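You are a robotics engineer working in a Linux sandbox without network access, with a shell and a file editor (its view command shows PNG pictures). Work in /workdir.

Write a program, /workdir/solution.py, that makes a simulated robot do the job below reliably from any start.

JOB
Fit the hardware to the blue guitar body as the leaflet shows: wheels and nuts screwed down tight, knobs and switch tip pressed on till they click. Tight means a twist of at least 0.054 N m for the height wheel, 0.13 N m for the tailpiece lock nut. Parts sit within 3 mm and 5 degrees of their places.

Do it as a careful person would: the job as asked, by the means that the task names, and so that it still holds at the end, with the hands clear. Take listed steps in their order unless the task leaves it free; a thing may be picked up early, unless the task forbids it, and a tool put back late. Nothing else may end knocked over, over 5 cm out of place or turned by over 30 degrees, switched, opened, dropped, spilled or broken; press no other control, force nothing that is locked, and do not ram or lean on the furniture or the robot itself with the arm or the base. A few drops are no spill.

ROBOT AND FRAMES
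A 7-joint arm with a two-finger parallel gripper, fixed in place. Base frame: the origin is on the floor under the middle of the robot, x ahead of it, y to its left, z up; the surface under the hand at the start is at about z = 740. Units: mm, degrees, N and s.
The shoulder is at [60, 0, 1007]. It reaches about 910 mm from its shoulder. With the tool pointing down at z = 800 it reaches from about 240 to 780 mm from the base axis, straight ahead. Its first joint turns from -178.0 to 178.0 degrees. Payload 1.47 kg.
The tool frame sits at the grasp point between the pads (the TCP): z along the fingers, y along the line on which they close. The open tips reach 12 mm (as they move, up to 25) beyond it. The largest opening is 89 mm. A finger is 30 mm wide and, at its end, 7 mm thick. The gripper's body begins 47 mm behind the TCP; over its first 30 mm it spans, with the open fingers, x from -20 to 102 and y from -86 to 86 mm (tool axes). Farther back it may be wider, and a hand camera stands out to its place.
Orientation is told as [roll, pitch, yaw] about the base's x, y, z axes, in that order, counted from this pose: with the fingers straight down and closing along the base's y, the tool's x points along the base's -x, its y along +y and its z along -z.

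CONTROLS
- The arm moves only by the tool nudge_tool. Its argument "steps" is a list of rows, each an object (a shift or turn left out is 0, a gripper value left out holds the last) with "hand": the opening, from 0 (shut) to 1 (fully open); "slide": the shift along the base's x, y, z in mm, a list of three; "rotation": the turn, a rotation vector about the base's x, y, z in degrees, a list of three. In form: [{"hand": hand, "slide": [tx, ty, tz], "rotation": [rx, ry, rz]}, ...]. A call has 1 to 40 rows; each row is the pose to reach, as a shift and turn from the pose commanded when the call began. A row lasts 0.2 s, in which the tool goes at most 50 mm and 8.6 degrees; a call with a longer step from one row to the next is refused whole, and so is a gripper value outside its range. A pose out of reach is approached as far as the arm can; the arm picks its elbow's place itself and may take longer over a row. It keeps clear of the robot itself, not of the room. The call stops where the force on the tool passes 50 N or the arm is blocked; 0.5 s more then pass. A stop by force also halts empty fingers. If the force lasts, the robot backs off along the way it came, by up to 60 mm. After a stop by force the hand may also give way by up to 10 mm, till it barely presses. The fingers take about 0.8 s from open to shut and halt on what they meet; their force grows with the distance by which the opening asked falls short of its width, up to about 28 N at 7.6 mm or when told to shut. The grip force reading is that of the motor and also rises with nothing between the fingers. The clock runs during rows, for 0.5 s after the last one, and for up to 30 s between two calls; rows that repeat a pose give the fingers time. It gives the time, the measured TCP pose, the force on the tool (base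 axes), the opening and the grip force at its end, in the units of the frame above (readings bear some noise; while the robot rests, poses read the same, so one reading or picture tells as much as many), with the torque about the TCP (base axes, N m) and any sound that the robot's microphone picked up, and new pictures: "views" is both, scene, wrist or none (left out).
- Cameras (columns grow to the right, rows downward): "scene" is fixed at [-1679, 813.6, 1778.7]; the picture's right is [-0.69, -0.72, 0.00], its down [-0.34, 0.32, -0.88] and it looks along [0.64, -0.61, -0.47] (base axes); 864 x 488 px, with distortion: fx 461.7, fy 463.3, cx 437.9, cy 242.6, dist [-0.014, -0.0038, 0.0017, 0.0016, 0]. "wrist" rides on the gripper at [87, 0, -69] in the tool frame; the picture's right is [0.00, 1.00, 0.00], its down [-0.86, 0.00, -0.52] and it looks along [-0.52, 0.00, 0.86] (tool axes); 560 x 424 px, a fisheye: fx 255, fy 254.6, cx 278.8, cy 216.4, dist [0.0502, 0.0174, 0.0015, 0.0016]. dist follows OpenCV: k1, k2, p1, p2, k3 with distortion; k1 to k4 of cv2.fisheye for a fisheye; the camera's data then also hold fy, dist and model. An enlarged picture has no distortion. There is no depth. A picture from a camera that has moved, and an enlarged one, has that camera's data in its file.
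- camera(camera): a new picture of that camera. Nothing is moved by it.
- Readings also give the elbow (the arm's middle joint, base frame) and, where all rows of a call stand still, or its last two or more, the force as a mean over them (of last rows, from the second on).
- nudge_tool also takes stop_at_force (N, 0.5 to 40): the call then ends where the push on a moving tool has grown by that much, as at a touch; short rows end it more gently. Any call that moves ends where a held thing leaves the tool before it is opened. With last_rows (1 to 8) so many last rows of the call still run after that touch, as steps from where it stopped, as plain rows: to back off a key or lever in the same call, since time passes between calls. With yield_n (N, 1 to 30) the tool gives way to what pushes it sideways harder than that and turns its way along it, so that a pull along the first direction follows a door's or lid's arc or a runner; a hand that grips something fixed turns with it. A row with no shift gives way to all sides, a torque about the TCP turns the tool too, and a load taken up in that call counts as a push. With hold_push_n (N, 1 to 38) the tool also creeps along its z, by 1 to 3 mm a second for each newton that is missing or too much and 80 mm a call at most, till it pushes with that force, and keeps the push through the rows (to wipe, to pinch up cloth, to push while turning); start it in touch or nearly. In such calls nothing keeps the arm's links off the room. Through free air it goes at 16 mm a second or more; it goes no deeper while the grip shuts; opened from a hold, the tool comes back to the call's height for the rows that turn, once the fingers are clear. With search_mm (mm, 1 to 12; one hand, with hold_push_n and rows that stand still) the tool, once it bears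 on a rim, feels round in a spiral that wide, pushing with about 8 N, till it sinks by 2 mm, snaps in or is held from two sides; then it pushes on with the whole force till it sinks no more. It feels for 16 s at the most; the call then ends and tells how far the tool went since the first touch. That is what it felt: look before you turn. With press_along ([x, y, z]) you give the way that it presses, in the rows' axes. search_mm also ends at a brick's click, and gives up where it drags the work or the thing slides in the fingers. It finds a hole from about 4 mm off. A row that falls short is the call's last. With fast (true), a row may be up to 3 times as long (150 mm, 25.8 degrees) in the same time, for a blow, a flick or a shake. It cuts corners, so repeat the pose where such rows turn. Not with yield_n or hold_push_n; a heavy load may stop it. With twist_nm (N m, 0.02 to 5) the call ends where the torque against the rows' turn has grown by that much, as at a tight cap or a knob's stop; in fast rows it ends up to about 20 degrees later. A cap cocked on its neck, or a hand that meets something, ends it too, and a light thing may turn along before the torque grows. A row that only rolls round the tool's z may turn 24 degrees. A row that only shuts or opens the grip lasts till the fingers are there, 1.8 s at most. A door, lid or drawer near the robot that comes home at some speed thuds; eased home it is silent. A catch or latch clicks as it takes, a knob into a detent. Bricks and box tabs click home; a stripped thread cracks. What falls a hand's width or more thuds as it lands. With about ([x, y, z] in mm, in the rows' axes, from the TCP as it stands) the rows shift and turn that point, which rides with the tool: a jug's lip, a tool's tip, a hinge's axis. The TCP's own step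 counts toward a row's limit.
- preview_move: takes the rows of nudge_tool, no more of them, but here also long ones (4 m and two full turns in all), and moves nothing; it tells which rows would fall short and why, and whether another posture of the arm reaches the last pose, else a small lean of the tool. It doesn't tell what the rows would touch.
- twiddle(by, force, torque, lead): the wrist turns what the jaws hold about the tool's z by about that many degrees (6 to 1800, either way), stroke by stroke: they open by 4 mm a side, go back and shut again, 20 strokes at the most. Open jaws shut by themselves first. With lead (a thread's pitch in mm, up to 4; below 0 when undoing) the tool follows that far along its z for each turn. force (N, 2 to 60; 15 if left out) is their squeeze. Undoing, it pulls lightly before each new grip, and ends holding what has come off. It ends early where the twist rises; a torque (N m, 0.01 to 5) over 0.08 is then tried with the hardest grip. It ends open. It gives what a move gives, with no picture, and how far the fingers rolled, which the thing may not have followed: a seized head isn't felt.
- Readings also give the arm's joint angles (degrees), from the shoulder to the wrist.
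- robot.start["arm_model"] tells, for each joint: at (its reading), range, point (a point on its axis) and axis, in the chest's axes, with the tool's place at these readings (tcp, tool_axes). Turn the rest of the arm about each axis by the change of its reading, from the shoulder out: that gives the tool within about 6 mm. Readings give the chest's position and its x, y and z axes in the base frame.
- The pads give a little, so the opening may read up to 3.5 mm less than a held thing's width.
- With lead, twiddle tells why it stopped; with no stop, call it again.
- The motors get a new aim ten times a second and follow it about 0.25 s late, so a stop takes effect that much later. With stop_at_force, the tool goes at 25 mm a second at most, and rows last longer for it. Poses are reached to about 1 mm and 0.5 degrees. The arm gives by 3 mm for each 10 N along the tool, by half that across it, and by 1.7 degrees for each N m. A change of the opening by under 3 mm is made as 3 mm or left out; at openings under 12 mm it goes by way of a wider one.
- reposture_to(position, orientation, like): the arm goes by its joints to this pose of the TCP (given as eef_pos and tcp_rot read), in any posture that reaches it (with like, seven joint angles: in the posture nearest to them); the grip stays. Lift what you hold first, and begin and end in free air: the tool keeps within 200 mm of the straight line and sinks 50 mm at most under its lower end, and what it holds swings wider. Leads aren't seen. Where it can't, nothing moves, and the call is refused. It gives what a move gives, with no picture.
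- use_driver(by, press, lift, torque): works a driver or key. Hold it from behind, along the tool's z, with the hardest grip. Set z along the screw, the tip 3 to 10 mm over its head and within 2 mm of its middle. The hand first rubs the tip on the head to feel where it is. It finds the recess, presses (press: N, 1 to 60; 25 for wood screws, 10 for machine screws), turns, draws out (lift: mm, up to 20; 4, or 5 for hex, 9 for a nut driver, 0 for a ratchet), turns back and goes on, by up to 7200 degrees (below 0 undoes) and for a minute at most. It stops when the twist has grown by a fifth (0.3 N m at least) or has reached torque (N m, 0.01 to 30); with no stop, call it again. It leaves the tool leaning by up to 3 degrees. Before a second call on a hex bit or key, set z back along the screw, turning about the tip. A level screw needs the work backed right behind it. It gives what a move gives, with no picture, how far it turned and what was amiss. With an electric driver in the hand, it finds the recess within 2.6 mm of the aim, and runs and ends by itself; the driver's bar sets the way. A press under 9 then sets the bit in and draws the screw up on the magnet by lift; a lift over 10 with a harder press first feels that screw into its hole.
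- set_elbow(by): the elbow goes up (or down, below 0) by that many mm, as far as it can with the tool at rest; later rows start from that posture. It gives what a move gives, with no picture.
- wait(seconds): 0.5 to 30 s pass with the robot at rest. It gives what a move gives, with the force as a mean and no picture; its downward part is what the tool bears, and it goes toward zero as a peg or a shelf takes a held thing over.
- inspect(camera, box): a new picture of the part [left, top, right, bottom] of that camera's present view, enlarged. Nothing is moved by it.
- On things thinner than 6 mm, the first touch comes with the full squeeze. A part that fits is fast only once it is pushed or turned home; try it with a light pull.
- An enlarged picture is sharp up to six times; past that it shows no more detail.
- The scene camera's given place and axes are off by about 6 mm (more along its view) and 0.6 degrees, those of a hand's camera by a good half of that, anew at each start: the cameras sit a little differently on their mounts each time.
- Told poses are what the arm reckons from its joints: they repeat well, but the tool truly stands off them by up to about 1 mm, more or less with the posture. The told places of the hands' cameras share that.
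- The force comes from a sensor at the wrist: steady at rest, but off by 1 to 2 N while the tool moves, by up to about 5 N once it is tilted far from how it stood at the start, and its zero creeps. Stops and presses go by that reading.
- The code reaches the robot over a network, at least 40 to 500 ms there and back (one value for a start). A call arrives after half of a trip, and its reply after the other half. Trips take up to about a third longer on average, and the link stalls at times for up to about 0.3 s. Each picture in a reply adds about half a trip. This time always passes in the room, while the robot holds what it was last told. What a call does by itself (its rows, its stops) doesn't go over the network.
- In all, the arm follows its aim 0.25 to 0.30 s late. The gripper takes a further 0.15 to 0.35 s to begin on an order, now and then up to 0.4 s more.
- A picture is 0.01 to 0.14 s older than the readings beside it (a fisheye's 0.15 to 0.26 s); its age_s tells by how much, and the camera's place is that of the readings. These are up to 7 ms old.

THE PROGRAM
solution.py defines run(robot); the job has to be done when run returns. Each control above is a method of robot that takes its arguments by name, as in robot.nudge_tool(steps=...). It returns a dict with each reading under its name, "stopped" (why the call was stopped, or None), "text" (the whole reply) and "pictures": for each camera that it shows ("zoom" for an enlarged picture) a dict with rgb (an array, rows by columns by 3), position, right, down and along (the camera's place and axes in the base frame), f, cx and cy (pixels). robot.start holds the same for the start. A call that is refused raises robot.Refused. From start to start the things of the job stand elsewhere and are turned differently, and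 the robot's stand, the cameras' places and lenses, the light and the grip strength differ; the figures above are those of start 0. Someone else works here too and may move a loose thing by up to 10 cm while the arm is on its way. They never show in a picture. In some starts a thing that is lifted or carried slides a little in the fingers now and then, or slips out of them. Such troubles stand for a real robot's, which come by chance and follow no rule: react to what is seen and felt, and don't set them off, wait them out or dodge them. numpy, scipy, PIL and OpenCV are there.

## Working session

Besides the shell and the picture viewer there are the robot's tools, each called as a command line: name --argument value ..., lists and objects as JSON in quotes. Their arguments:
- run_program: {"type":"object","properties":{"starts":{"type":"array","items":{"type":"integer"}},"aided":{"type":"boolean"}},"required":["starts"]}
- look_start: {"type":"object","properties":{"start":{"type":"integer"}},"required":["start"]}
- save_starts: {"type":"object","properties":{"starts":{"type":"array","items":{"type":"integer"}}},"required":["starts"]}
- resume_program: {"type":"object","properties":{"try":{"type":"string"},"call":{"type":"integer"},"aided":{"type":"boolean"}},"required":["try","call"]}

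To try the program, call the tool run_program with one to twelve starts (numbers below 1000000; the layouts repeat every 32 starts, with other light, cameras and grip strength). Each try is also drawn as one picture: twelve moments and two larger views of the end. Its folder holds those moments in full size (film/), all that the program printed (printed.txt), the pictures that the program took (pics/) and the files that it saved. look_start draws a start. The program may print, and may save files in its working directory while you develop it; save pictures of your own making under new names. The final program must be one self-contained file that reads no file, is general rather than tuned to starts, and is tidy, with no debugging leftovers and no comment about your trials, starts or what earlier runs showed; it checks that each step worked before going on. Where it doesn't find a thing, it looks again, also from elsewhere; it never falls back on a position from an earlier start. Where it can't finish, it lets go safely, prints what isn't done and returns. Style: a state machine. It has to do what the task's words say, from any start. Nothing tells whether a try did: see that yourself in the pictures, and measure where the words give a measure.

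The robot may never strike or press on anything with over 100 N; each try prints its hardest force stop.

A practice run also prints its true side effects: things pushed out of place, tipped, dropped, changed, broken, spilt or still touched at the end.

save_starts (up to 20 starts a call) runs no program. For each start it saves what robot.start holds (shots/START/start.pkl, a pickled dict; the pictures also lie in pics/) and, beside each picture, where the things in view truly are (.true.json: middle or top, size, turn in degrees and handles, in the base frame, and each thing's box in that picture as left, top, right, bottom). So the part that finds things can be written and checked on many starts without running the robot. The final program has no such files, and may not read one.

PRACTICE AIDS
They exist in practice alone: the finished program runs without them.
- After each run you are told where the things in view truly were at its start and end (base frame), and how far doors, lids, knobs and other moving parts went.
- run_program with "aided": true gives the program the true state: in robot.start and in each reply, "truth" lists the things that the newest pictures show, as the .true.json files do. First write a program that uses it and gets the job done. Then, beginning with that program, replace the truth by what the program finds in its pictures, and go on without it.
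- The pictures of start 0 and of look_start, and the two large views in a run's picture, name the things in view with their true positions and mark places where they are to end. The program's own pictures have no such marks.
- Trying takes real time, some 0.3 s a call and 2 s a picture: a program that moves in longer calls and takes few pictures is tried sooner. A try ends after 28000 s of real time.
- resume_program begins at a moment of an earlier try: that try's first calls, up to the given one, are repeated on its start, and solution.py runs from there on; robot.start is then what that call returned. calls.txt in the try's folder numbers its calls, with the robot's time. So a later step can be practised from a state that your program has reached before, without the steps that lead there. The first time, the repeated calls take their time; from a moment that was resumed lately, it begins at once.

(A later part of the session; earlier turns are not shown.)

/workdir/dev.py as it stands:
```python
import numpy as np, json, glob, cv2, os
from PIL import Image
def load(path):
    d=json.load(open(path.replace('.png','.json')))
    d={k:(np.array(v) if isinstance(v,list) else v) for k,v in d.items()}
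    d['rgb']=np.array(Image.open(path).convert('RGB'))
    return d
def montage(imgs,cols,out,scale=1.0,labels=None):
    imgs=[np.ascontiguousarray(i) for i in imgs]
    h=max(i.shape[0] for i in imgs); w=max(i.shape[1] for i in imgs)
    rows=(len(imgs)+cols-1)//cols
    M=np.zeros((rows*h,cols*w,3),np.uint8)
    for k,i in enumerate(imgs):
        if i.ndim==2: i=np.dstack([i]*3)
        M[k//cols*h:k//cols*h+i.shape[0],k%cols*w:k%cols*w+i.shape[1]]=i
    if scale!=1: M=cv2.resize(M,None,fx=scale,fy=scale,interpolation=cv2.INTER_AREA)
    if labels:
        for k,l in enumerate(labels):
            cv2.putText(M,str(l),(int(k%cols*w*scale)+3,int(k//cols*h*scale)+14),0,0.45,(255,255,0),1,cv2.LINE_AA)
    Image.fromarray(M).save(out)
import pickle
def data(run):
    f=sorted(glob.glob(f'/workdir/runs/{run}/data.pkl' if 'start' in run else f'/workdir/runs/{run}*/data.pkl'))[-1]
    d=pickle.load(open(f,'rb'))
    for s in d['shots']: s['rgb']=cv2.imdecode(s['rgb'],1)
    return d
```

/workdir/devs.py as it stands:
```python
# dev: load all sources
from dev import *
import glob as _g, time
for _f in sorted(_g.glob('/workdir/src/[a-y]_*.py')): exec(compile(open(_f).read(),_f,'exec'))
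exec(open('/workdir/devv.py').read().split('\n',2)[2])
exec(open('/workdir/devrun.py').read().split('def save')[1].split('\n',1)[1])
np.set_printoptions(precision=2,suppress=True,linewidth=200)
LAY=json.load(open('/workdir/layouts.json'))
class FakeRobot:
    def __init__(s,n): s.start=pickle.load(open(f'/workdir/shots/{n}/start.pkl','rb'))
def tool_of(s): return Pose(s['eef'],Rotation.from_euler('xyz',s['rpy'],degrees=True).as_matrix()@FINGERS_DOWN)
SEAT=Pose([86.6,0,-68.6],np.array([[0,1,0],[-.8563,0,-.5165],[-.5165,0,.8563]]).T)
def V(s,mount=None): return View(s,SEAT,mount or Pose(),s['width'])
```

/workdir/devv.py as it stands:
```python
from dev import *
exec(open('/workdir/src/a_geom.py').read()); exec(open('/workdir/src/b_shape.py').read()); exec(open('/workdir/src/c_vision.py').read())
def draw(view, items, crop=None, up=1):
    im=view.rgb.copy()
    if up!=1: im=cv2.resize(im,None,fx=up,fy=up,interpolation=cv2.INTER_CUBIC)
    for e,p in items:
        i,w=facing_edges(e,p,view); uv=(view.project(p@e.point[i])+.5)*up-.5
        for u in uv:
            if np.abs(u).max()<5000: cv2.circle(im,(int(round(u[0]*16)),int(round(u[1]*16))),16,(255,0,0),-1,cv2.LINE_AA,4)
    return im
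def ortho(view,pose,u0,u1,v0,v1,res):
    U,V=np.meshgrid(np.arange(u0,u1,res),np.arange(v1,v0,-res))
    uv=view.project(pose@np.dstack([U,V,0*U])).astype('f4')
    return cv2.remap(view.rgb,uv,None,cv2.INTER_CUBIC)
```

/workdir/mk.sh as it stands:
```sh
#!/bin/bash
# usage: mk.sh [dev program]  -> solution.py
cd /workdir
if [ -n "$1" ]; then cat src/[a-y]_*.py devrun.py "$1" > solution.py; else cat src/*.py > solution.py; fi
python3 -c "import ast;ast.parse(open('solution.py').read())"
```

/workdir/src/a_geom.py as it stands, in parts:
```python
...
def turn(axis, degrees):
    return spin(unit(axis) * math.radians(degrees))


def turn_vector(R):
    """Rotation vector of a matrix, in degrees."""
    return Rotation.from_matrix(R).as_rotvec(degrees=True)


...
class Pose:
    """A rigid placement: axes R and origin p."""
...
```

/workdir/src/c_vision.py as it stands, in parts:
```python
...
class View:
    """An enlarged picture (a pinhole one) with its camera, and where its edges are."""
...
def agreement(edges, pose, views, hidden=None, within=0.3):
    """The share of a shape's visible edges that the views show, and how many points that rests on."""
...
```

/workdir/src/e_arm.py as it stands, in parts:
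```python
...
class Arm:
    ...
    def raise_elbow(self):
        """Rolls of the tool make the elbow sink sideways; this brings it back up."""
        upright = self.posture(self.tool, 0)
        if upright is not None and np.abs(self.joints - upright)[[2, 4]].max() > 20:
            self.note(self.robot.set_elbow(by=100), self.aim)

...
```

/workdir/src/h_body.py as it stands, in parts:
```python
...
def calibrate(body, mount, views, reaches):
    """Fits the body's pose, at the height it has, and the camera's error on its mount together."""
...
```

resume_program --try "020_start12" --call 139 --aided true

```text
start 12: the program ran to its end; ended at 296 s after 0 calls; force stops 0; side effects: none; picture: runs/021_start12/film.png
truly, at the start (base frame, mm): gold humbucker middle [527.0, 368.0, 766.0], turned -156.0 degrees; pickup ring middle [436.0, 340.0, 764.0], turned -90.0 degrees; black humbucker middle [551.0, 260.0, 766.0], turned -90.0 degrees; pickup ring middle [436.0, 260.0, 764.0], turned -90.0 degrees; saddle bridge middle [319.0, 354.0, 760.0], turned 31.0 degrees; tailpiece middle [321.0, 270.0, 758.0], turned -90.0 degrees; tailpiece spacer middle [368.0, -340.0, 765.0], turned -90.0 degrees; tailpiece spacer middle [368.0, -395.0, 765.0], turned -90.0 degrees; switch ring middle [336.0, -465.0, 762.0], turned -90.0 degrees; height wheel middle [311.0, -340.0, 764.0], turned -90.0 degrees; tailpiece lock nut middle [326.0, -305.0, 758.0], turned 107.0 degrees; height wheel middle [311.0, -395.0, 764.0], turned -90.0 degrees; tailpiece lock nut middle [437.0, -385.0, 758.0], turned -40.0 degrees; amber speed knob middle [274.0, -402.0, 760.0], turned -1.0 degrees; amber speed knob middle [407.0, -332.0, 760.0], turned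 -46.0 degrees; black speed knob middle [455.0, -315.0, 760.0], turned -117.0 degrees
truly, at the end (base frame, mm): tailpiece spacer middle [368.0, -340.0, 765.0], turned -90.0 degrees; tailpiece spacer middle [368.0, -395.0, 765.0], turned -90.0 degrees; switch ring middle [336.0, -465.0, 762.0], turned -90.0 degrees; tailpiece lock nut middle [326.0, -305.0, 758.0], turned 107.0 degrees; height wheel middle [311.0, -395.0, 764.0], turned -90.0 degrees; tailpiece lock nut middle [437.0, -385.0, 758.0], turned -40.0 degrees; amber speed knob middle [348.0, -135.0, 806.0], turned -4.0 degrees; amber speed knob middle [407.0, -332.0, 760.0], turned -46.0 degrees; black speed knob middle [455.0, -315.0, 760.0], turned -117.0 degrees; switch tip middle [375.0, -431.0, 758.0], turned -95.0 degrees; care kit work board middle [466.0, -235.0, 576.0], turned -90.0 degrees; guitar body middle [435.0, -66.0, 788.0], turned -90.0 degrees; body work board middle [436.0, -65.0, 752.0], turned -90.0 degrees; red scrap dish middle [368.0, -300.0, 456.0], turned -90.0 degrees
time: 296.3
eef_pos: [351.7, -469.2, 839.1]
tcp_rot: [-0.2, 0.0, -96.2]
contact_force: [0.3, 0.6, -0.2]
wrist_torque: [-0.08, 0.04, -0.01]
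gripper_width: 26.0
finger_force: 0.2
joint angles: [0.5, 88.3, -100.0, 100.7, 86.2, 99.5, 175.5]
elbow: [353.1, -48.9, 1024.9]
out of reach, approached as far as the arm can: row 4 (row 4: joint 7 at its end (1 is at the shoulder); short by 5.0 mm and 5.0 degrees)
joints allow a turn about the tool's z of: [0.0, -350.0]
chest position: [-0.1, 0.1, 1006.8]
chest axes: [[1.0, 0.0002, 0.0], [-0.0002, 1.0, 0.0], [0.0, 0.0, 1.0]]
```

resume_program --try "020_start12" --call 137 --aided true

```text
start 12: the program ran to its end; ended at 294 s after 0 calls; force stops 0; side effects: none; picture: runs/022_start12/film.png
truly, at the start (base frame, mm): gold humbucker middle [527.0, 368.0, 766.0], turned -156.0 degrees; pickup ring middle [436.0, 340.0, 764.0], turned -90.0 degrees; black humbucker middle [551.0, 260.0, 766.0], turned -90.0 degrees; pickup ring middle [436.0, 260.0, 764.0], turned -90.0 degrees; saddle bridge middle [319.0, 354.0, 760.0], turned 31.0 degrees; tailpiece middle [321.0, 270.0, 758.0], turned -90.0 degrees; tailpiece spacer middle [368.0, -340.0, 765.0], turned -90.0 degrees; tailpiece spacer middle [368.0, -395.0, 765.0], turned -90.0 degrees; switch ring middle [336.0, -465.0, 762.0], turned -90.0 degrees; height wheel middle [311.0, -340.0, 764.0], turned -90.0 degrees; tailpiece lock nut middle [326.0, -305.0, 758.0], turned 107.0 degrees; height wheel middle [311.0, -395.0, 764.0], turned -90.0 degrees; tailpiece lock nut middle [437.0, -385.0, 758.0], turned -40.0 degrees; amber speed knob middle [274.0, -402.0, 760.0], turned -1.0 degrees; amber speed knob middle [407.0, -332.0, 760.0], turned -46.0 degrees; black speed knob middle [455.0, -315.0, 760.0], turned -117.0 degrees
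truly, at the end (base frame, mm): gold humbucker middle [527.0, 368.0, 766.0], turned -156.0 degrees; pickup ring middle [436.0, 340.0, 764.0], turned -90.0 degrees; black humbucker middle [551.0, 260.0, 766.0], turned -90.0 degrees; pickup ring middle [436.0, 260.0, 764.0], turned -90.0 degrees; saddle bridge middle [319.0, 354.0, 760.0], turned 31.0 degrees; tailpiece middle [321.0, 270.0, 758.0], turned -90.0 degrees; tailpiece spacer middle [368.0, -340.0, 765.0], turned -90.0 degrees; tailpiece spacer middle [368.0, -395.0, 765.0], turned -90.0 degrees; switch ring middle [336.0, -465.0, 762.0], turned -90.0 degrees; tailpiece lock nut middle [326.0, -305.0, 758.0], turned 107.0 degrees; height wheel middle [311.0, -395.0, 764.0], turned -90.0 degrees; tailpiece lock nut middle [437.0, -385.0, 758.0], turned -40.0 degrees; amber speed knob middle [348.0, -135.0, 806.0], turned -4.0 degrees; amber speed knob middle [407.0, -332.0, 760.0], turned -46.0 degrees; black speed knob middle [455.0, -315.0, 760.0], turned -117.0 degrees; switch tip middle [375.0, -431.0, 758.0], turned -95.0 degrees
time: 294.3
eef_pos: [367.1, -472.4, 839.5]
tcp_rot: [0.0, 0.2, -78.9]
contact_force: [-0.1, 0.3, 0.6]
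wrist_torque: [-0.06, -0.02, 0.0]
gripper_width: 26.0
finger_force: 0.2
joint angles: [-7.1, 45.4, -62.3, 101.1, 45.2, 62.8, 173.7]
elbow: [278.1, -73.9, 1195.9]
chest position: [-0.1, 0.0, 1006.8]
chest axes: [[1.0, 0.0, 0.0], [0.0, 1.0, 0.0], [0.0, 0.0, 1.0]]
```

```bash
cd /workdir; ./py - <<'E'
from devs import *
r=FakeRobot(12); m=r.start['arm_model']
print(m['range']); print(np.round(m['point'],1)); print(np.round(m['axis'],2)); print(m['at'])
E
```

```text
[[-175.0, 175.0], [-116.0, 118.0], [-175.0, 175.0], [-3.0, 181.0], [-175.0, 175.0], [-95.0, 178.0], [-175.0, 175.0]]
[[  60.     0.     0. ]
 [  60.     0.     0. ]
 [  46.     5.5  292.6]
 [  86.1  -28.3  295.2]
 [ 353.4 -253.9  326.1]
 [ 353.4 -253.9  326.1]
 [ 411.7 -302.7  229.2]]
[[ 0.    0.    1.  ]
 [ 0.37  0.93  0.  ]
 [-0.05  0.02  1.  ]
 [ 0.64  0.76  0.02]
 [ 0.76 -0.64 -0.13]
 [ 0.64  0.77  0.  ]
 [ 0.    0.   -1.  ]]
[-21.66, -2.94, -18.46, 100.48, -0.91, 82.29, 139.97]
```

```bash
cd /workdir
./py - <<'E'
from devs import *
d=data('013_start15')
S=[s for s in d['shots'] if s['tag']=='survey']
print([(s['rgb'].shape,round(s['f'])) for s in S])
montage([s['rgb'] for s in S],3,'/tmp/a.png',0.9)
E
```

```text
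[((560, 560, 3), 399), ((560, 560, 3), 434), ((560, 560, 3), 504), ((560, 560, 3), 406), ((560, 560, 3), 343), ((560, 560, 3), 264)]
```

View /tmp/a.png

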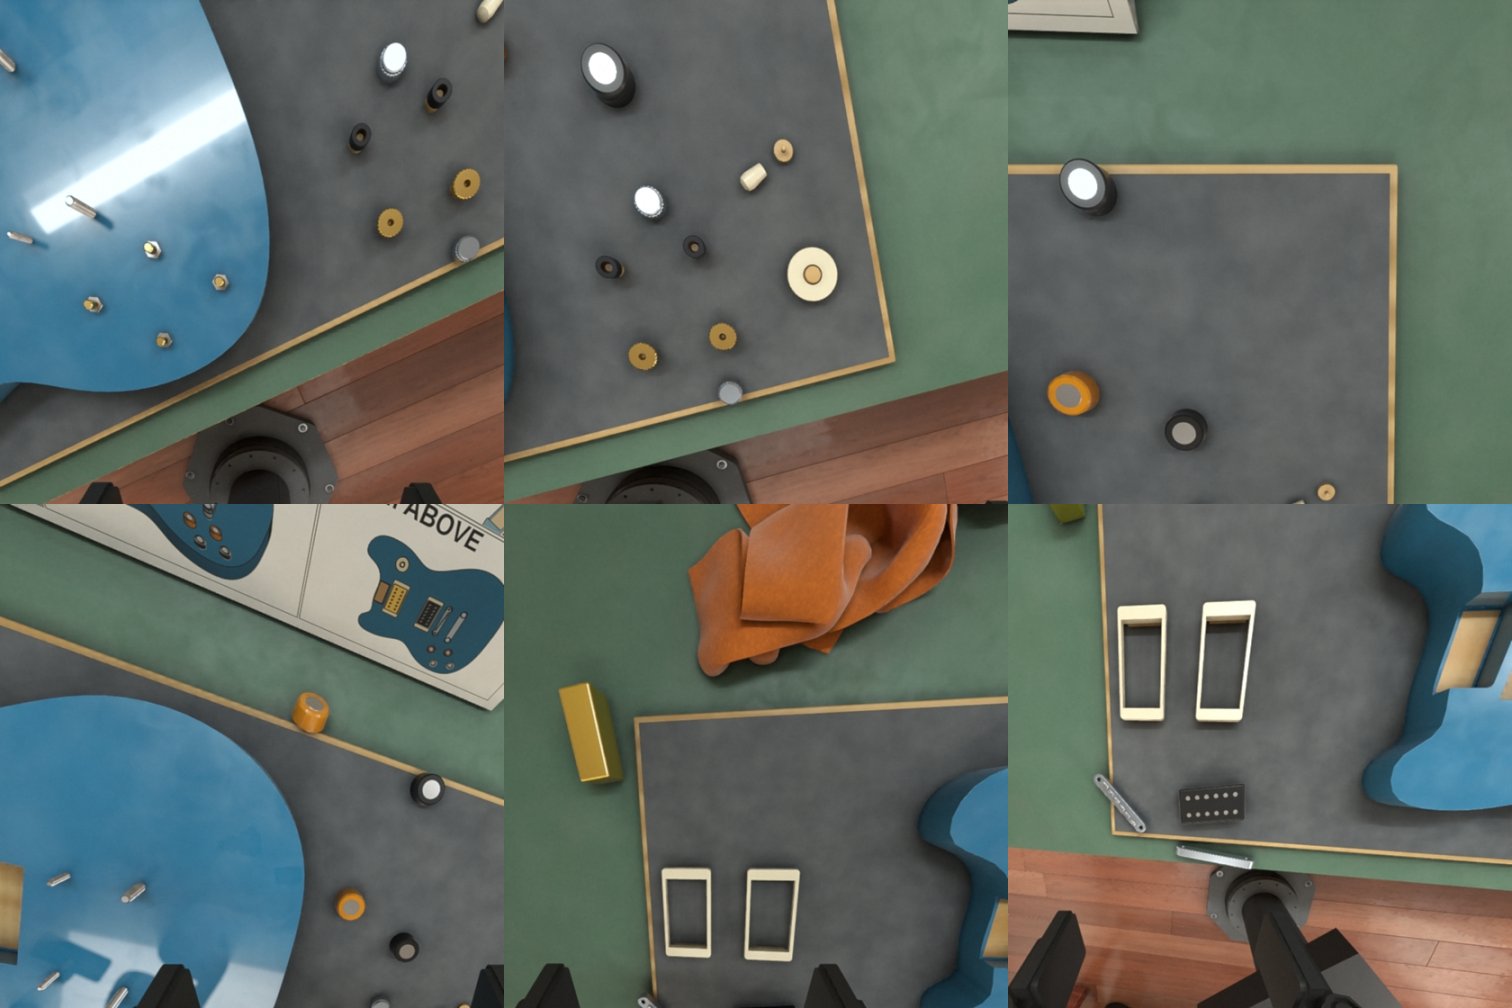

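```bash
cd /workdir; python3 - <<'E'
import re
s=open('src/e_arm.py').read()
s=s.replace("self.robot.set_elbow(by=100)","self.robot.set_elbow(by=300)")
open('src/e_arm.py','w').write(s)
s=open('src/i_scout.py').read()
s=re.sub(r'        print\("(cal|fingers)".*\n','',s)
open('src/i_scout.py','w').write(s)
s=open('p_collect.py').read()
s=re.sub(r"    print\('leaflet'.*\n","",s); s=re.sub(r"    print\('true'.*\n","",s); s=re.sub(r"    TAG\[0\]='leaflet'.*\n","",s)
open('p_collect.py','w').write(s)
E
(echo -n "LAYOUTS="; cat layouts.json; echo) > /tmp/lay.py; cat /tmp/lay.py p_collect.py > /tmp/p.py; ./mk.sh /tmp/p.py; tail -5 solution.py | cut -c1-200
```

```text
                eye=c+heading(base+a)*off+[0,0,up]
                if rel.hides(ring,eye).mean()<.4 and eyes.stance(rel,eye,pts) is not None: break
            look(eye,pts,f'part{i}')
    print('swivel max',np.abs([l[1][2] for l in log]).max(), 'j7 diff',np.abs([l[1][6]-l[2][6] for l in log if l[2] is not None]).max())
    save(things=things,layout=n,log=log,mount=(eyes.mount.p,eyes.mount.R),body=(w.body.p,w.body.R),leaflet=(w.leaflet.p,w.leaflet.R))
```

run_program --starts '[32,33,35,37,39,42,45,46]' --aided true

```text
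start 32: the program ran to its end; ended at 212 s after 139 calls; force stops 0; side effects: none; picture: runs/023_start32/film.png
truly, at the start (base frame, mm): gold humbucker middle [133.0, 697.0, 766.0], turned -25.0 degrees; pickup ring middle [68.0, 619.0, 764.0], turned -45.0 degrees; black humbucker middle [208.0, 611.0, 766.0], turned -146.0 degrees; pickup ring middle [124.0, 563.0, 764.0], turned -45.0 degrees; saddle bridge middle [-8.0, 511.0, 760.0], turned -154.0 degrees; tailpiece middle [-12.0, 623.0, 745.0], turned -49.0 degrees; tailpiece spacer middle [501.0, 91.0, 765.0], turned -45.0 degrees; tailpiece spacer middle [540.0, 52.0, 765.0], turned -45.0 degrees; switch ring middle [566.0, -21.0, 762.0], turned -45.0 degrees; height wheel middle [460.0, 50.0, 764.0], turned -45.0 degrees; tailpiece lock nut middle [418.0, 28.0, 758.0], turned -140.0 degrees; height wheel middle [499.0, 11.0, 764.0], turned -45.0 degrees; tailpiece lock nut middle [479.0, 117.0, 758.0], turned 162.0 degrees; amber speed knob middle [597.0, 110.0, 760.0], turned -177.0 degrees; amber speed knob middle [525.0, 126.0, 760.0], turned 133.0 degrees; black speed knob middle [692.0, 202.0, 760.0], turned -43.0 degrees
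truly, at the end (base frame, mm): gold humbucker middle [133.0, 697.0, 766.0], turned -25.0 degrees; pickup ring middle [68.0, 619.0, 764.0], turned -45.0 degrees; black humbucker middle [208.0, 611.0, 766.0], turned -146.0 degrees; pickup ring middle [124.0, 563.0, 764.0], turned -45.0 degrees; saddle bridge middle [-8.0, 511.0, 760.0], turned -154.0 degrees; tailpiece middle [-12.0, 623.0, 745.0], turned -49.0 degrees; tailpiece spacer middle [501.0, 91.0, 765.0], turned -45.0 degrees; tailpiece spacer middle [540.0, 52.0, 765.0], turned -45.0 degrees; switch ring middle [566.0, -21.0, 762.0], turned -45.0 degrees; height wheel middle [460.0, 50.0, 764.0], turned -45.0 degrees; tailpiece lock nut middle [418.0, 28.0, 758.0], turned -140.0 degrees; height wheel middle [499.0, 11.0, 764.0], turned -45.0 degrees; tailpiece lock nut middle [479.0, 117.0, 758.0], turned 162.0 degrees; amber speed knob middle [597.0, 110.0, 760.0], turned -177.0 degrees; amber speed knob middle [525.0, 126.0, 760.0], turned 133.0 degrees; black speed knob middle [692.0, 202.0, 760.0], turned -43.0 degrees
swivel max 35.8 j7 diff 12.074786930142924

start 33: the program crashed; ended at 64 s after 34 calls; force stops 0; side effects: none; picture: runs/023_start33/film.png
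truly, at the start (base frame, mm): gold humbucker middle [220.0, 771.0, 766.0], turned -45.0 degrees; pickup ring middle [139.0, 690.0, 764.0], turned -45.0 degrees; black humbucker middle [258.0, 590.0, 766.0], turned -32.0 degrees; pickup ring middle [195.0, 634.0, 764.0], turned -45.0 degrees; saddle bridge middle [-19.0, 615.0, 747.0], turned 129.0 degrees; tailpiece middle [59.0, 561.0, 758.0], turned -45.0 degrees; tailpiece spacer middle [571.0, 161.0, 765.0], turned -45.0 degrees; tailpiece spacer middle [610.0, 122.0, 765.0], turned -45.0 degrees; switch ring middle [637.0, 50.0, 762.0], turned -45.0 degrees; height wheel middle [531.0, 121.0, 764.0], turned -45.0 degrees; tailpiece lock nut middle [739.0, 350.0, 745.0], turned 3.0 degrees; height wheel middle [570.0, 82.0, 764.0], turned -45.0 degrees; tailpiece lock nut middle [468.0, 99.0, 749.0], turned -79.0 degrees; amber speed knob middle [662.0, 297.0, 760.0], turned -153.0 degrees; amber speed knob middle [677.0, 191.0, 760.0], turned 80.0 degrees; black speed knob middle [715.0, 387.0, 747.0], turned 148.0 degrees
truly, at the end (base frame, mm): gold humbucker middle [220.0, 771.0, 766.0], turned -45.0 degrees; pickup ring middle [139.0, 690.0, 764.0], turned -45.0 degrees; black humbucker middle [258.0, 590.0, 766.0], turned -32.0 degrees; pickup ring middle [195.0, 634.0, 764.0], turned -45.0 degrees; saddle bridge middle [-19.0, 615.0, 747.0], turned 129.0 degrees; tailpiece middle [59.0, 561.0, 758.0], turned -45.0 degrees; tailpiece lock nut middle [739.0, 350.0, 745.0], turned 3.0 degrees; tailpiece lock nut middle [468.0, 99.0, 749.0], turned -79.0 degrees; amber speed knob middle [662.0, 297.0, 760.0], turned -153.0 degrees; amber speed knob middle [677.0, 191.0, 760.0], turned 80.0 degrees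; black speed knob middle [715.0, 387.0, 747.0], turned 148.0 degrees; black speed knob middle [648.0, 153.0, 760.0], turned -173.0 degrees; guitar body middle [425.0, 403.0, 788.0], turned -45.0 degrees; body work board middle [425.0, 404.0, 752.0], turned -45.0 degrees; guitar hardware leaflet middle [729.0, 572.0, 873.0], turned -46.0 degrees; care kit work board middle [566.0, 305.0, 576.0], turned -45.0 degrees
Traceback (most recent call last):
  File "solution.py", line 991, in run
    TAG[0]='cal'; sc.true_camera(); w=sc.world; board=w.board
                  ~~~~~~~~~~~~~~^^
  File "solution.py", line 959, in true_camera
    raise Trouble("the body's fittings are not where its outline puts them")
<run_path>.Trouble: the body's fittings are not where its outline puts them

start 35: the program crashed; ended at 50 s after 29 calls; force stops 0; side effects: none; picture: runs/023_start35/film.png
truly, at the start (base frame, mm): gold humbucker middle [624.0, 403.0, 766.0], turned 117.0 degrees; pickup ring middle [486.0, 390.0, 764.0], turned -90.0 degrees; black humbucker middle [634.0, 257.0, 766.0], turned 163.0 degrees; pickup ring middle [486.0, 310.0, 764.0], turned -90.0 degrees; saddle bridge middle [312.0, 428.0, 760.0], turned -149.0 degrees; tailpiece middle [371.0, 320.0, 758.0], turned -90.0 degrees; tailpiece spacer middle [418.0, -290.0, 765.0], turned -90.0 degrees; tailpiece spacer middle [418.0, -345.0, 765.0], turned -90.0 degrees; switch ring middle [386.0, -415.0, 762.0], turned -90.0 degrees; height wheel middle [361.0, -290.0, 764.0], turned -90.0 degrees; tailpiece lock nut middle [615.0, -244.0, 758.0], turned 93.0 degrees; height wheel middle [361.0, -345.0, 764.0], turned -90.0 degrees; tailpiece lock nut middle [305.0, -246.0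, 748.0], turned 90.0 degrees; amber speed knob middle [659.0, -306.0, 760.0], turned -23.0 degrees; amber speed knob middle [300.0, -167.0, 753.0], turned -153.0 degrees; black speed knob middle [459.0, -340.0, 760.0], turned -166.0 degrees
truly, at the end (base frame, mm): gold humbucker middle [624.0, 403.0, 766.0], turned 117.0 degrees; pickup ring middle [486.0, 390.0, 764.0], turned -90.0 degrees; black humbucker middle [634.0, 257.0, 766.0], turned 163.0 degrees; pickup ring middle [486.0, 310.0, 764.0], turned -90.0 degrees; saddle bridge middle [312.0, 428.0, 760.0], turned -149.0 degrees; tailpiece middle [371.0, 320.0, 758.0], turned -90.0 degrees; switch ring middle [386.0, -415.0, 762.0], turned -90.0 degrees; tailpiece lock nut middle [615.0, -244.0, 758.0], turned 93.0 degrees; tailpiece lock nut middle [305.0, -246.0, 748.0], turned 90.0 degrees; amber speed knob middle [300.0, -167.0, 753.0], turned -153.0 degrees; black speed knob middle [459.0, -340.0, 760.0], turned -166.0 degrees; guitar body middle [485.0, -16.0, 788.0], turned -90.0 degrees; body work board middle [486.0, -15.0, 752.0], turned -90.0 degrees; guitar hardware leaflet middle [793.0, -137.0, 873.0], turned -88.0 degrees
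Traceback (most recent call last):
  File "solution.py", line 991, in run
    TAG[0]='cal'; sc.true_camera(); w=sc.world; board=w.board
                  ~~~~~~~~~~~~~~^^
  File "solution.py", line 959, in true_camera
    raise Trouble("the body's fittings are not where its outline puts them")
<run_path>.Trouble: the body's fittings are not where its outline puts them

start 37: the program crashed; ended at 48 s after 28 calls; force stops 0; side effects: none; picture: runs/023_start37/film.png
truly, at the start (base frame, mm): gold humbucker middle [180.0, 713.0, 766.0], turned 12.0 degrees; pickup ring middle [33.0, 655.0, 764.0], turned -45.0 degrees; black humbucker middle [173.0, 572.0, 766.0], turned -62.0 degrees; pickup ring middle [89.0, 598.0, 764.0], turned -45.0 degrees; saddle bridge middle [76.0, 340.0, 747.0], turned -141.0 degrees; tailpiece middle [-43.0, 532.0, 758.0], turned 92.0 degrees; tailpiece spacer middle [465.0, 126.0, 765.0], turned -45.0 degrees; tailpiece spacer middle [504.0, 87.0, 765.0], turned -45.0 degrees; switch ring middle [531.0, 15.0, 762.0], turned -45.0 degrees; height wheel middle [425.0, 86.0, 764.0], turned -45.0 degrees; height wheel middle [464.0, 47.0, 764.0], turned -45.0 degrees; tailpiece lock nut middle [385.0, 38.0, 745.0], turned -162.0 degrees; amber speed knob middle [604.0, 195.0, 760.0], turned 4.0 degrees; amber speed knob middle [318.0, 108.0, 754.0], turned 140.0 degrees; black speed knob middle [642.0, 306.0, 754.0], turned -147.0 degrees; black speed knob middle [617.0, 264.0, 760.0], turned 71.0 degrees
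truly, at the end (base frame, mm): gold humbucker middle [180.0, 713.0, 766.0], turned 12.0 degrees; pickup ring middle [33.0, 655.0, 764.0], turned -45.0 degrees; black humbucker middle [173.0, 572.0, 766.0], turned -62.0 degrees; pickup ring middle [89.0, 598.0, 764.0], turned -45.0 degrees; saddle bridge middle [76.0, 340.0, 747.0], turned -141.0 degrees; tailpiece middle [-43.0, 532.0, 758.0], turned 92.0 degrees; switch ring middle [531.0, 15.0, 762.0], turned -45.0 degrees; height wheel middle [425.0, 86.0, 764.0], turned -45.0 degrees; tailpiece lock nut middle [385.0, 38.0, 745.0], turned -162.0 degrees; amber speed knob middle [604.0, 195.0, 760.0], turned 4.0 degrees; amber speed knob middle [318.0, 108.0, 754.0], turned 140.0 degrees; black speed knob middle [642.0, 306.0, 754.0], turned -147.0 degrees; black speed knob middle [617.0, 264.0, 760.0], turned 71.0 degrees; guitar body middle [319.0, 367.0, 788.0], turned -45.0 degrees; body work board middle [319.0, 368.0, 752.0], turned -45.0 degrees; guitar hardware leaflet middle [596.0, 566.0, 873.0], turned -45.0 degrees
Traceback (most recent call last):
  File "solution.py", line 991, in run
    TAG[0]='cal'; sc.true_camera(); w=sc.world; board=w.board
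                  ~~~~~~~~~~~~~~^^
  File "solution.py", line 959, in true_camera
    raise Trouble("the body's fittings are not where its outline puts them")
<run_path>.Trouble: the body's fittings are not where its outline puts them

start 39: the program ran to its end; ended at 160 s after 113 calls; force stops 0; side effects: none; picture: runs/023_start39/film.png
truly, at the start (base frame, mm): gold humbucker middle [201.0, 727.0, 766.0], turned 149.0 degrees; black humbucker middle [311.0, 581.0, 766.0], turned -125.0 degrees; pickup ring middle [160.0, 528.0, 764.0], turned -45.0 degrees; saddle bridge middle [211.0, 651.0, 760.0], turned -43.0 degrees; tailpiece middle [-45.0, 531.0, 753.0], turned 177.0 degrees; tailpiece spacer middle [536.0, 55.0, 765.0], turned -45.0 degrees; tailpiece spacer middle [575.0, 16.0, 765.0], turned -45.0 degrees; switch ring middle [602.0, -56.0, 762.0], turned -45.0 degrees; height wheel middle [496.0, 15.0, 764.0], turned -45.0 degrees; tailpiece lock nut middle [668.0, 115.0, 758.0], turned 87.0 degrees; height wheel middle [535.0, -24.0, 764.0], turned -45.0 degrees; tailpiece lock nut middle [532.0, 112.0, 758.0], turned -63.0 degrees; amber speed knob middle [694.0, 225.0, 760.0], turned -52.0 degrees; amber speed knob middle [428.0, -8.0, 747.0], turned 119.0 degrees; black speed knob middle [653.0, 168.0, 760.0], turned 138.0 degrees; black speed knob middle [741.0, 173.0, 760.0], turned -97.0 degrees
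truly, at the end (base frame, mm): gold humbucker middle [201.0, 727.0, 766.0], turned 149.0 degrees; pickup ring middle [103.0, 584.0, 764.0], turned -45.0 degrees; black humbucker middle [311.0, 581.0, 766.0], turned -125.0 degrees; pickup ring middle [160.0, 528.0, 764.0], turned -45.0 degrees; saddle bridge middle [211.0, 651.0, 760.0], turned -43.0 degrees; tailpiece middle [-45.0, 531.0, 753.0], turned 177.0 degrees; switch ring middle [602.0, -56.0, 762.0], turned -45.0 degrees; height wheel middle [496.0, 15.0, 764.0], turned -45.0 degrees; tailpiece lock nut middle [668.0, 115.0, 758.0], turned 87.0 degrees; height wheel middle [535.0, -24.0, 764.0], turned -45.0 degrees; amber speed knob middle [694.0, 225.0, 760.0], turned -52.0 degrees; amber speed knob middle [428.0, -8.0, 747.0], turned 119.0 degrees; black speed knob middle [653.0, 168.0, 760.0], turned 138.0 degrees; black speed knob middle [741.0, 173.0, 760.0], turned -97.0 degrees; switch tip middle [742.0, -19.0, 745.0], turned -105.0 degrees
no stance part0
no stance part0
no stance part0
swivel max 26.1 j7 diff 11.331775188462894

start 42: the program crashed; ended at 50 s after 29 calls; force stops 0; side effects: none; picture: runs/023_start42/film.png
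truly, at the start (base frame, mm): gold humbucker middle [585.0, 503.0, 762.0], turned 63.0 degrees; pickup ring middle [486.0, 440.0, 764.0], turned -90.0 degrees; black humbucker middle [601.0, 360.0, 766.0], turned -90.0 degrees; pickup ring middle [486.0, 360.0, 764.0], turned -90.0 degrees; saddle bridge middle [315.0, 493.0, 757.0], turned 61.0 degrees; tailpiece middle [345.0, 389.0, 758.0], turned 136.0 degrees; tailpiece spacer middle [418.0, -240.0, 765.0], turned -90.0 degrees; tailpiece spacer middle [418.0, -295.0, 765.0], turned -90.0 degrees; switch ring middle [386.0, -365.0, 762.0], turned -90.0 degrees; height wheel middle [361.0, -240.0, 764.0], turned -90.0 degrees; tailpiece lock nut middle [485.0, -285.0, 758.0], turned 44.0 degrees; height wheel middle [361.0, -295.0, 764.0], turned -90.0 degrees; tailpiece lock nut middle [326.0, -283.0, 758.0], turned -49.0 degrees; amber speed knob middle [300.0, -170.0, 753.0], turned 140.0 degrees; amber speed knob middle [657.0, -263.0, 760.0], turned 136.0 degrees; black speed knob middle [597.0, -294.0, 760.0], turned 113.0 degrees
truly, at the end (base frame, mm): gold humbucker middle [585.0, 503.0, 762.0], turned 63.0 degrees; pickup ring middle [486.0, 440.0, 764.0], turned -90.0 degrees; black humbucker middle [601.0, 360.0, 766.0], turned -90.0 degrees; pickup ring middle [486.0, 360.0, 764.0], turned -90.0 degrees; saddle bridge middle [315.0, 493.0, 757.0], turned 61.0 degrees; tailpiece middle [345.0, 389.0, 758.0], turned 136.0 degrees; amber speed knob middle [300.0, -170.0, 753.0], turned 140.0 degrees; amber speed knob middle [657.0, -263.0, 760.0], turned 136.0 degrees; black speed knob middle [674.0, -127.0, 752.0], turned -76.0 degrees; guitar body middle [485.0, 34.0, 788.0], turned -90.0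 degrees; body work board middle [486.0, 35.0, 752.0], turned -90.0 degrees; guitar hardware leaflet middle [810.0, -55.0, 873.0], turned -93.0 degrees; care kit work board middle [516.0, -135.0, 576.0], turned -90.0 degrees
Traceback (most recent call last):
  File "solution.py", line 991, in run
    TAG[0]='cal'; sc.true_camera(); w=sc.world; board=w.board
                  ~~~~~~~~~~~~~~^^
  File "solution.py", line 959, in true_camera
    raise Trouble("the body's fittings are not where its outline puts them")
<run_path>.Trouble: the body's fittings are not where its outline puts them

start 45: the program ran to its end; ended at 205 s after 140 calls; force stops 0; side effects: none; picture: runs/023_start45/film.png
truly, at the start (base frame, mm): gold humbucker middle [755.0, 457.0, 760.0], turned 97.0 degrees; pickup ring middle [586.0, 390.0, 764.0], turned -90.0 degrees; black humbucker middle [628.0, 240.0, 766.0], turned 71.0 degrees; pickup ring middle [586.0, 310.0, 764.0], turned -90.0 degrees; saddle bridge middle [685.0, 424.0, 760.0], turned -163.0 degrees; tailpiece middle [390.0, 240.0, 745.0], turned -1.0 degrees; switch ring middle [486.0, -415.0, 762.0], turned -90.0 degrees; height wheel middle [461.0, -290.0, 764.0], turned -90.0 degrees; tailpiece lock nut middle [398.0, -356.0, 745.0], turned 172.0 degrees; height wheel middle [461.0, -345.0, 764.0], turned -90.0 degrees; tailpiece lock nut middle [505.0, -254.0, 758.0], turned -145.0 degrees; amber speed knob middle [575.0, -283.0, 760.0], turned 175.0 degrees; amber speed knob middle [737.0, -295.0, 760.0], turned -81.0 degrees; black speed knob middle [733.0, -250.0, 760.0], turned -12.0 degrees; black speed knob middle [627.0, -344.0, 760.0], turned -59.0 degrees
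truly, at the end (base frame, mm): gold humbucker middle [755.0, 457.0, 760.0], turned 97.0 degrees; pickup ring middle [586.0, 390.0, 764.0], turned -90.0 degrees; black humbucker middle [628.0, 240.0, 766.0], turned 71.0 degrees; pickup ring middle [586.0, 310.0, 764.0], turned -90.0 degrees; saddle bridge middle [685.0, 424.0, 760.0], turned -163.0 degrees; tailpiece middle [390.0, 240.0, 745.0], turned -1.0 degrees; tailpiece spacer middle [518.0, -290.0, 765.0], turned -90.0 degrees; switch ring middle [486.0, -415.0, 762.0], turned -90.0 degrees; height wheel middle [461.0, -290.0, 764.0], turned -90.0 degrees; tailpiece lock nut middle [398.0, -356.0, 745.0], turned 172.0 degrees; height wheel middle [461.0, -345.0, 764.0], turned -90.0 degrees; tailpiece lock nut middle [505.0, -254.0, 758.0], turned -145.0 degrees; amber speed knob middle [575.0, -283.0, 760.0], turned 175.0 degrees; amber speed knob middle [737.0, -295.0, 760.0], turned -81.0 degrees; black speed knob middle [733.0, -250.0, 760.0], turned -12.0 degrees; black speed knob middle [627.0, -344.0, 760.0], turned -59.0 degrees
swivel max 26.7 j7 diff 7.354483640333292

start 46: the program crashed; ended at 54 s after 29 calls; force stops 0; side effects: none; picture: runs/023_start46/film.png
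truly, at the start (base frame, mm): gold humbucker middle [645.0, 404.0, 761.0], turned -77.0 degrees; pickup ring middle [486.0, 340.0, 764.0], turned -90.0 degrees; black humbucker middle [596.0, 190.0, 766.0], turned -53.0 degrees; pickup ring middle [486.0, 260.0, 764.0], turned -90.0 degrees; saddle bridge middle [338.0, 395.0, 757.0], turned -48.0 degrees; tailpiece middle [371.0, 270.0, 758.0], turned -90.0 degrees; tailpiece spacer middle [418.0, -340.0, 765.0], turned -90.0 degrees; tailpiece spacer middle [418.0, -395.0, 765.0], turned -90.0 degrees; switch ring middle [386.0, -465.0, 762.0], turned -90.0 degrees; height wheel middle [361.0, -340.0, 764.0], turned -90.0 degrees; tailpiece lock nut middle [299.0, -166.0, 748.0], turned -93.0 degrees; height wheel middle [361.0, -395.0, 764.0], turned -90.0 degrees; tailpiece lock nut middle [559.0, -392.0, 758.0], turned -108.0 degrees; amber speed knob middle [677.0, -292.0, 747.0], turned 105.0 degrees; amber speed knob middle [322.0, -354.0, 760.0], turned -160.0 degrees; black speed knob middle [516.0, -383.0, 760.0], turned 26.0 degrees
truly, at the end (base frame, mm): gold humbucker middle [645.0, 404.0, 761.0], turned -77.0 degrees; pickup ring middle [486.0, 340.0, 764.0], turned -90.0 degrees; black humbucker middle [596.0, 190.0, 766.0], turned -53.0 degrees; pickup ring middle [486.0, 260.0, 764.0], turned -90.0 degrees; saddle bridge middle [338.0, 395.0, 757.0], turned -48.0 degrees; tailpiece middle [371.0, 270.0, 758.0], turned -90.0 degrees; switch ring middle [386.0, -465.0, 762.0], turned -90.0 degrees; tailpiece lock nut middle [299.0, -166.0, 748.0], turned -93.0 degrees; tailpiece lock nut middle [559.0, -392.0, 758.0], turned -108.0 degrees; amber speed knob middle [677.0, -292.0, 747.0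], turned 105.0 degrees; amber speed knob middle [322.0, -354.0, 760.0], turned -160.0 degrees; black speed knob middle [516.0, -383.0, 760.0], turned 26.0 degrees; black speed knob middle [625.0, -334.0, 760.0], turned 51.0 degrees; guitar body middle [485.0, -66.0, 788.0], turned -90.0 degrees; body work board middle [486.0, -65.0, 752.0], turned -90.0 degrees; guitar hardware leaflet middle [820.0, -158.0, 873.0], turned -94.0 degrees
Traceback (most recent call last):
  File "solution.py", line 991, in run
    TAG[0]='cal'; sc.true_camera(); w=sc.world; board=w.board
                  ~~~~~~~~~~~~~~^^
  File "solution.py", line 959, in true_camera
    raise Trouble("the body's fittings are not where its outline puts them")
<run_path>.Trouble: the body's fittings are not where its outline puts them
```

```bash
cd /workdir; ls runs/023_start33/pics | head -8; cat > t_cal.py <<'E'
from devs import *
import sys
def shots(run):
    out=[]
    for f in sorted(glob.glob(f'/workdir/runs/{run}/pics/*zoom*.png')):
        d=load(f); out.append(d)
    return out
CASE={}
for n in (32,33,35,37,39,42,45,46):
    S=shots(f'023_start{n}')
    calls=open(f'runs/023_start{n}/calls.txt').read().split('\n')
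    L=LAY[str(n%32)]
    # 12 calibration views follow the finger view
    i=[k for k,s in enumerate(S) if s['position'][2]<920][0]
    views=[View(s,SEAT,Pose(),88.7) for s in S[i+1:i+13]]
    b=[t for t in L['things'] if t[0]=='body work board'][0] if any(t[0]=='body work board' for t in L['things']) else None
    body=Pose([*L['board'][:2],797],turn(Z,L['yaw'] if 'yaw' in L else b[2]))@Pose((-1,0,0))
    CASE[n]=(views,body)
    if __name__=='__main__':
        bb,m=calibrate(body,Pose(),views,(7,7,5,5,4,3,3,2,2,1,1,.6,.6,.6))
        print(n,bb.p-body.p,turn_vector(bb.R@body.R.T),m.p,turn_vector(m.R),'all %.2f cav %.2f fit %.2f'%tuple(agreement(e,bb,views,by_hand)[0] for e in (CAVITY_EDGES+FITTING_EDGES,CAVITY_EDGES,FITTING_EDGES)))
E
python3 -c "
import json;L=json.load(open('/workdir/layouts.json'));print({k:(v if k!='things' else v[:2]) for k,v in L['1'].items()})"; ./py t_cal.py
```

```text
000_scene.json
000_scene.png
000_wrist.json
000_wrist.png
005_wrist.json
005_wrist.png
009_zoom.json
009_zoom.png
{'board': [424.86796564403573, 403.5533905932738, -45.0], 'eef': [383.8, 36.3, 1071.1], 'things': [['gold humbucker', [220.0, 771.0, 766.0], -45.0, 0], ['pickup ring', [139.0, 690.0, 764.0], -45.0, 0]]}Traceback (most recent call last):
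  File "/workdir/t_cal.py", line 17, in <module>
    body=Pose([*L['board'][:2],797],turn(Z,L['yaw'] if 'yaw' in L else b[2]))@Pose((-1,0,0))
                                                                       ~^^^
TypeError: 'NoneType' object is not subscriptable
```

```bash
cd /workdir; sed -i "s/L\['yaw'\] if 'yaw' in L else b\[2\]/L['board'][2]/; /body work board/d" t_cal.py; ./py t_cal.py
```

```text
32 [ 1.51 -0.14  0.  ] [-0.02 -0.04  0.07] [ 0.18 -0.29  1.87] [-0.08  0.07  0.1 ] all 0.68 cav 0.87 fit 0.60
33 [-0.07  0.44 -0.  ] [-0.01 -0.   -0.19] [-0.37  3.6  -1.09] [ 0.07 -0.08 -0.03] all 0.15 cav 0.15 fit 0.15
35 [-0.33  0.92 -0.  ] [-0.03 -0.01  0.1 ] [-0.88 -2.83 -1.96] [-0.01 -0.15 -0.  ] all 0.63 cav 0.89 fit 0.53
37 [-0.92 -0.93 -0.  ] [-0.05 -0.03 -0.25] [ 3.73  2.61 -0.28] [ 0.03 -0.06 -0.03] all 0.66 cav 0.86 fit 0.58
39 [ 0.05  0.79 -0.  ] [ 0.06  0.01 -0.07] [3.24 1.85 0.85] [ 0.04 -0.12 -0.28] all 0.72 cav 0.93 fit 0.63
42 [-0.66  0.13  0.  ] [-0.   -0.    0.18] [-4.38  0.34  1.13] [0.53 0.24 0.29] all 0.38 cav 0.46 fit 0.34
45 [-0.21  0.94 -0.  ] [-0.02 -0.04 -0.09] [-1.71  2.25  0.14] [-0.   -0.16  0.06] all 0.70 cav 0.91 fit 0.60
46 [ 0.75  1.17 -0.  ] [0.   0.01 0.06] [-0.68  1.4  -0.89] [-0.1  -0.34 -0.17] all 0.22 cav 0.25 fit 0.21
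```

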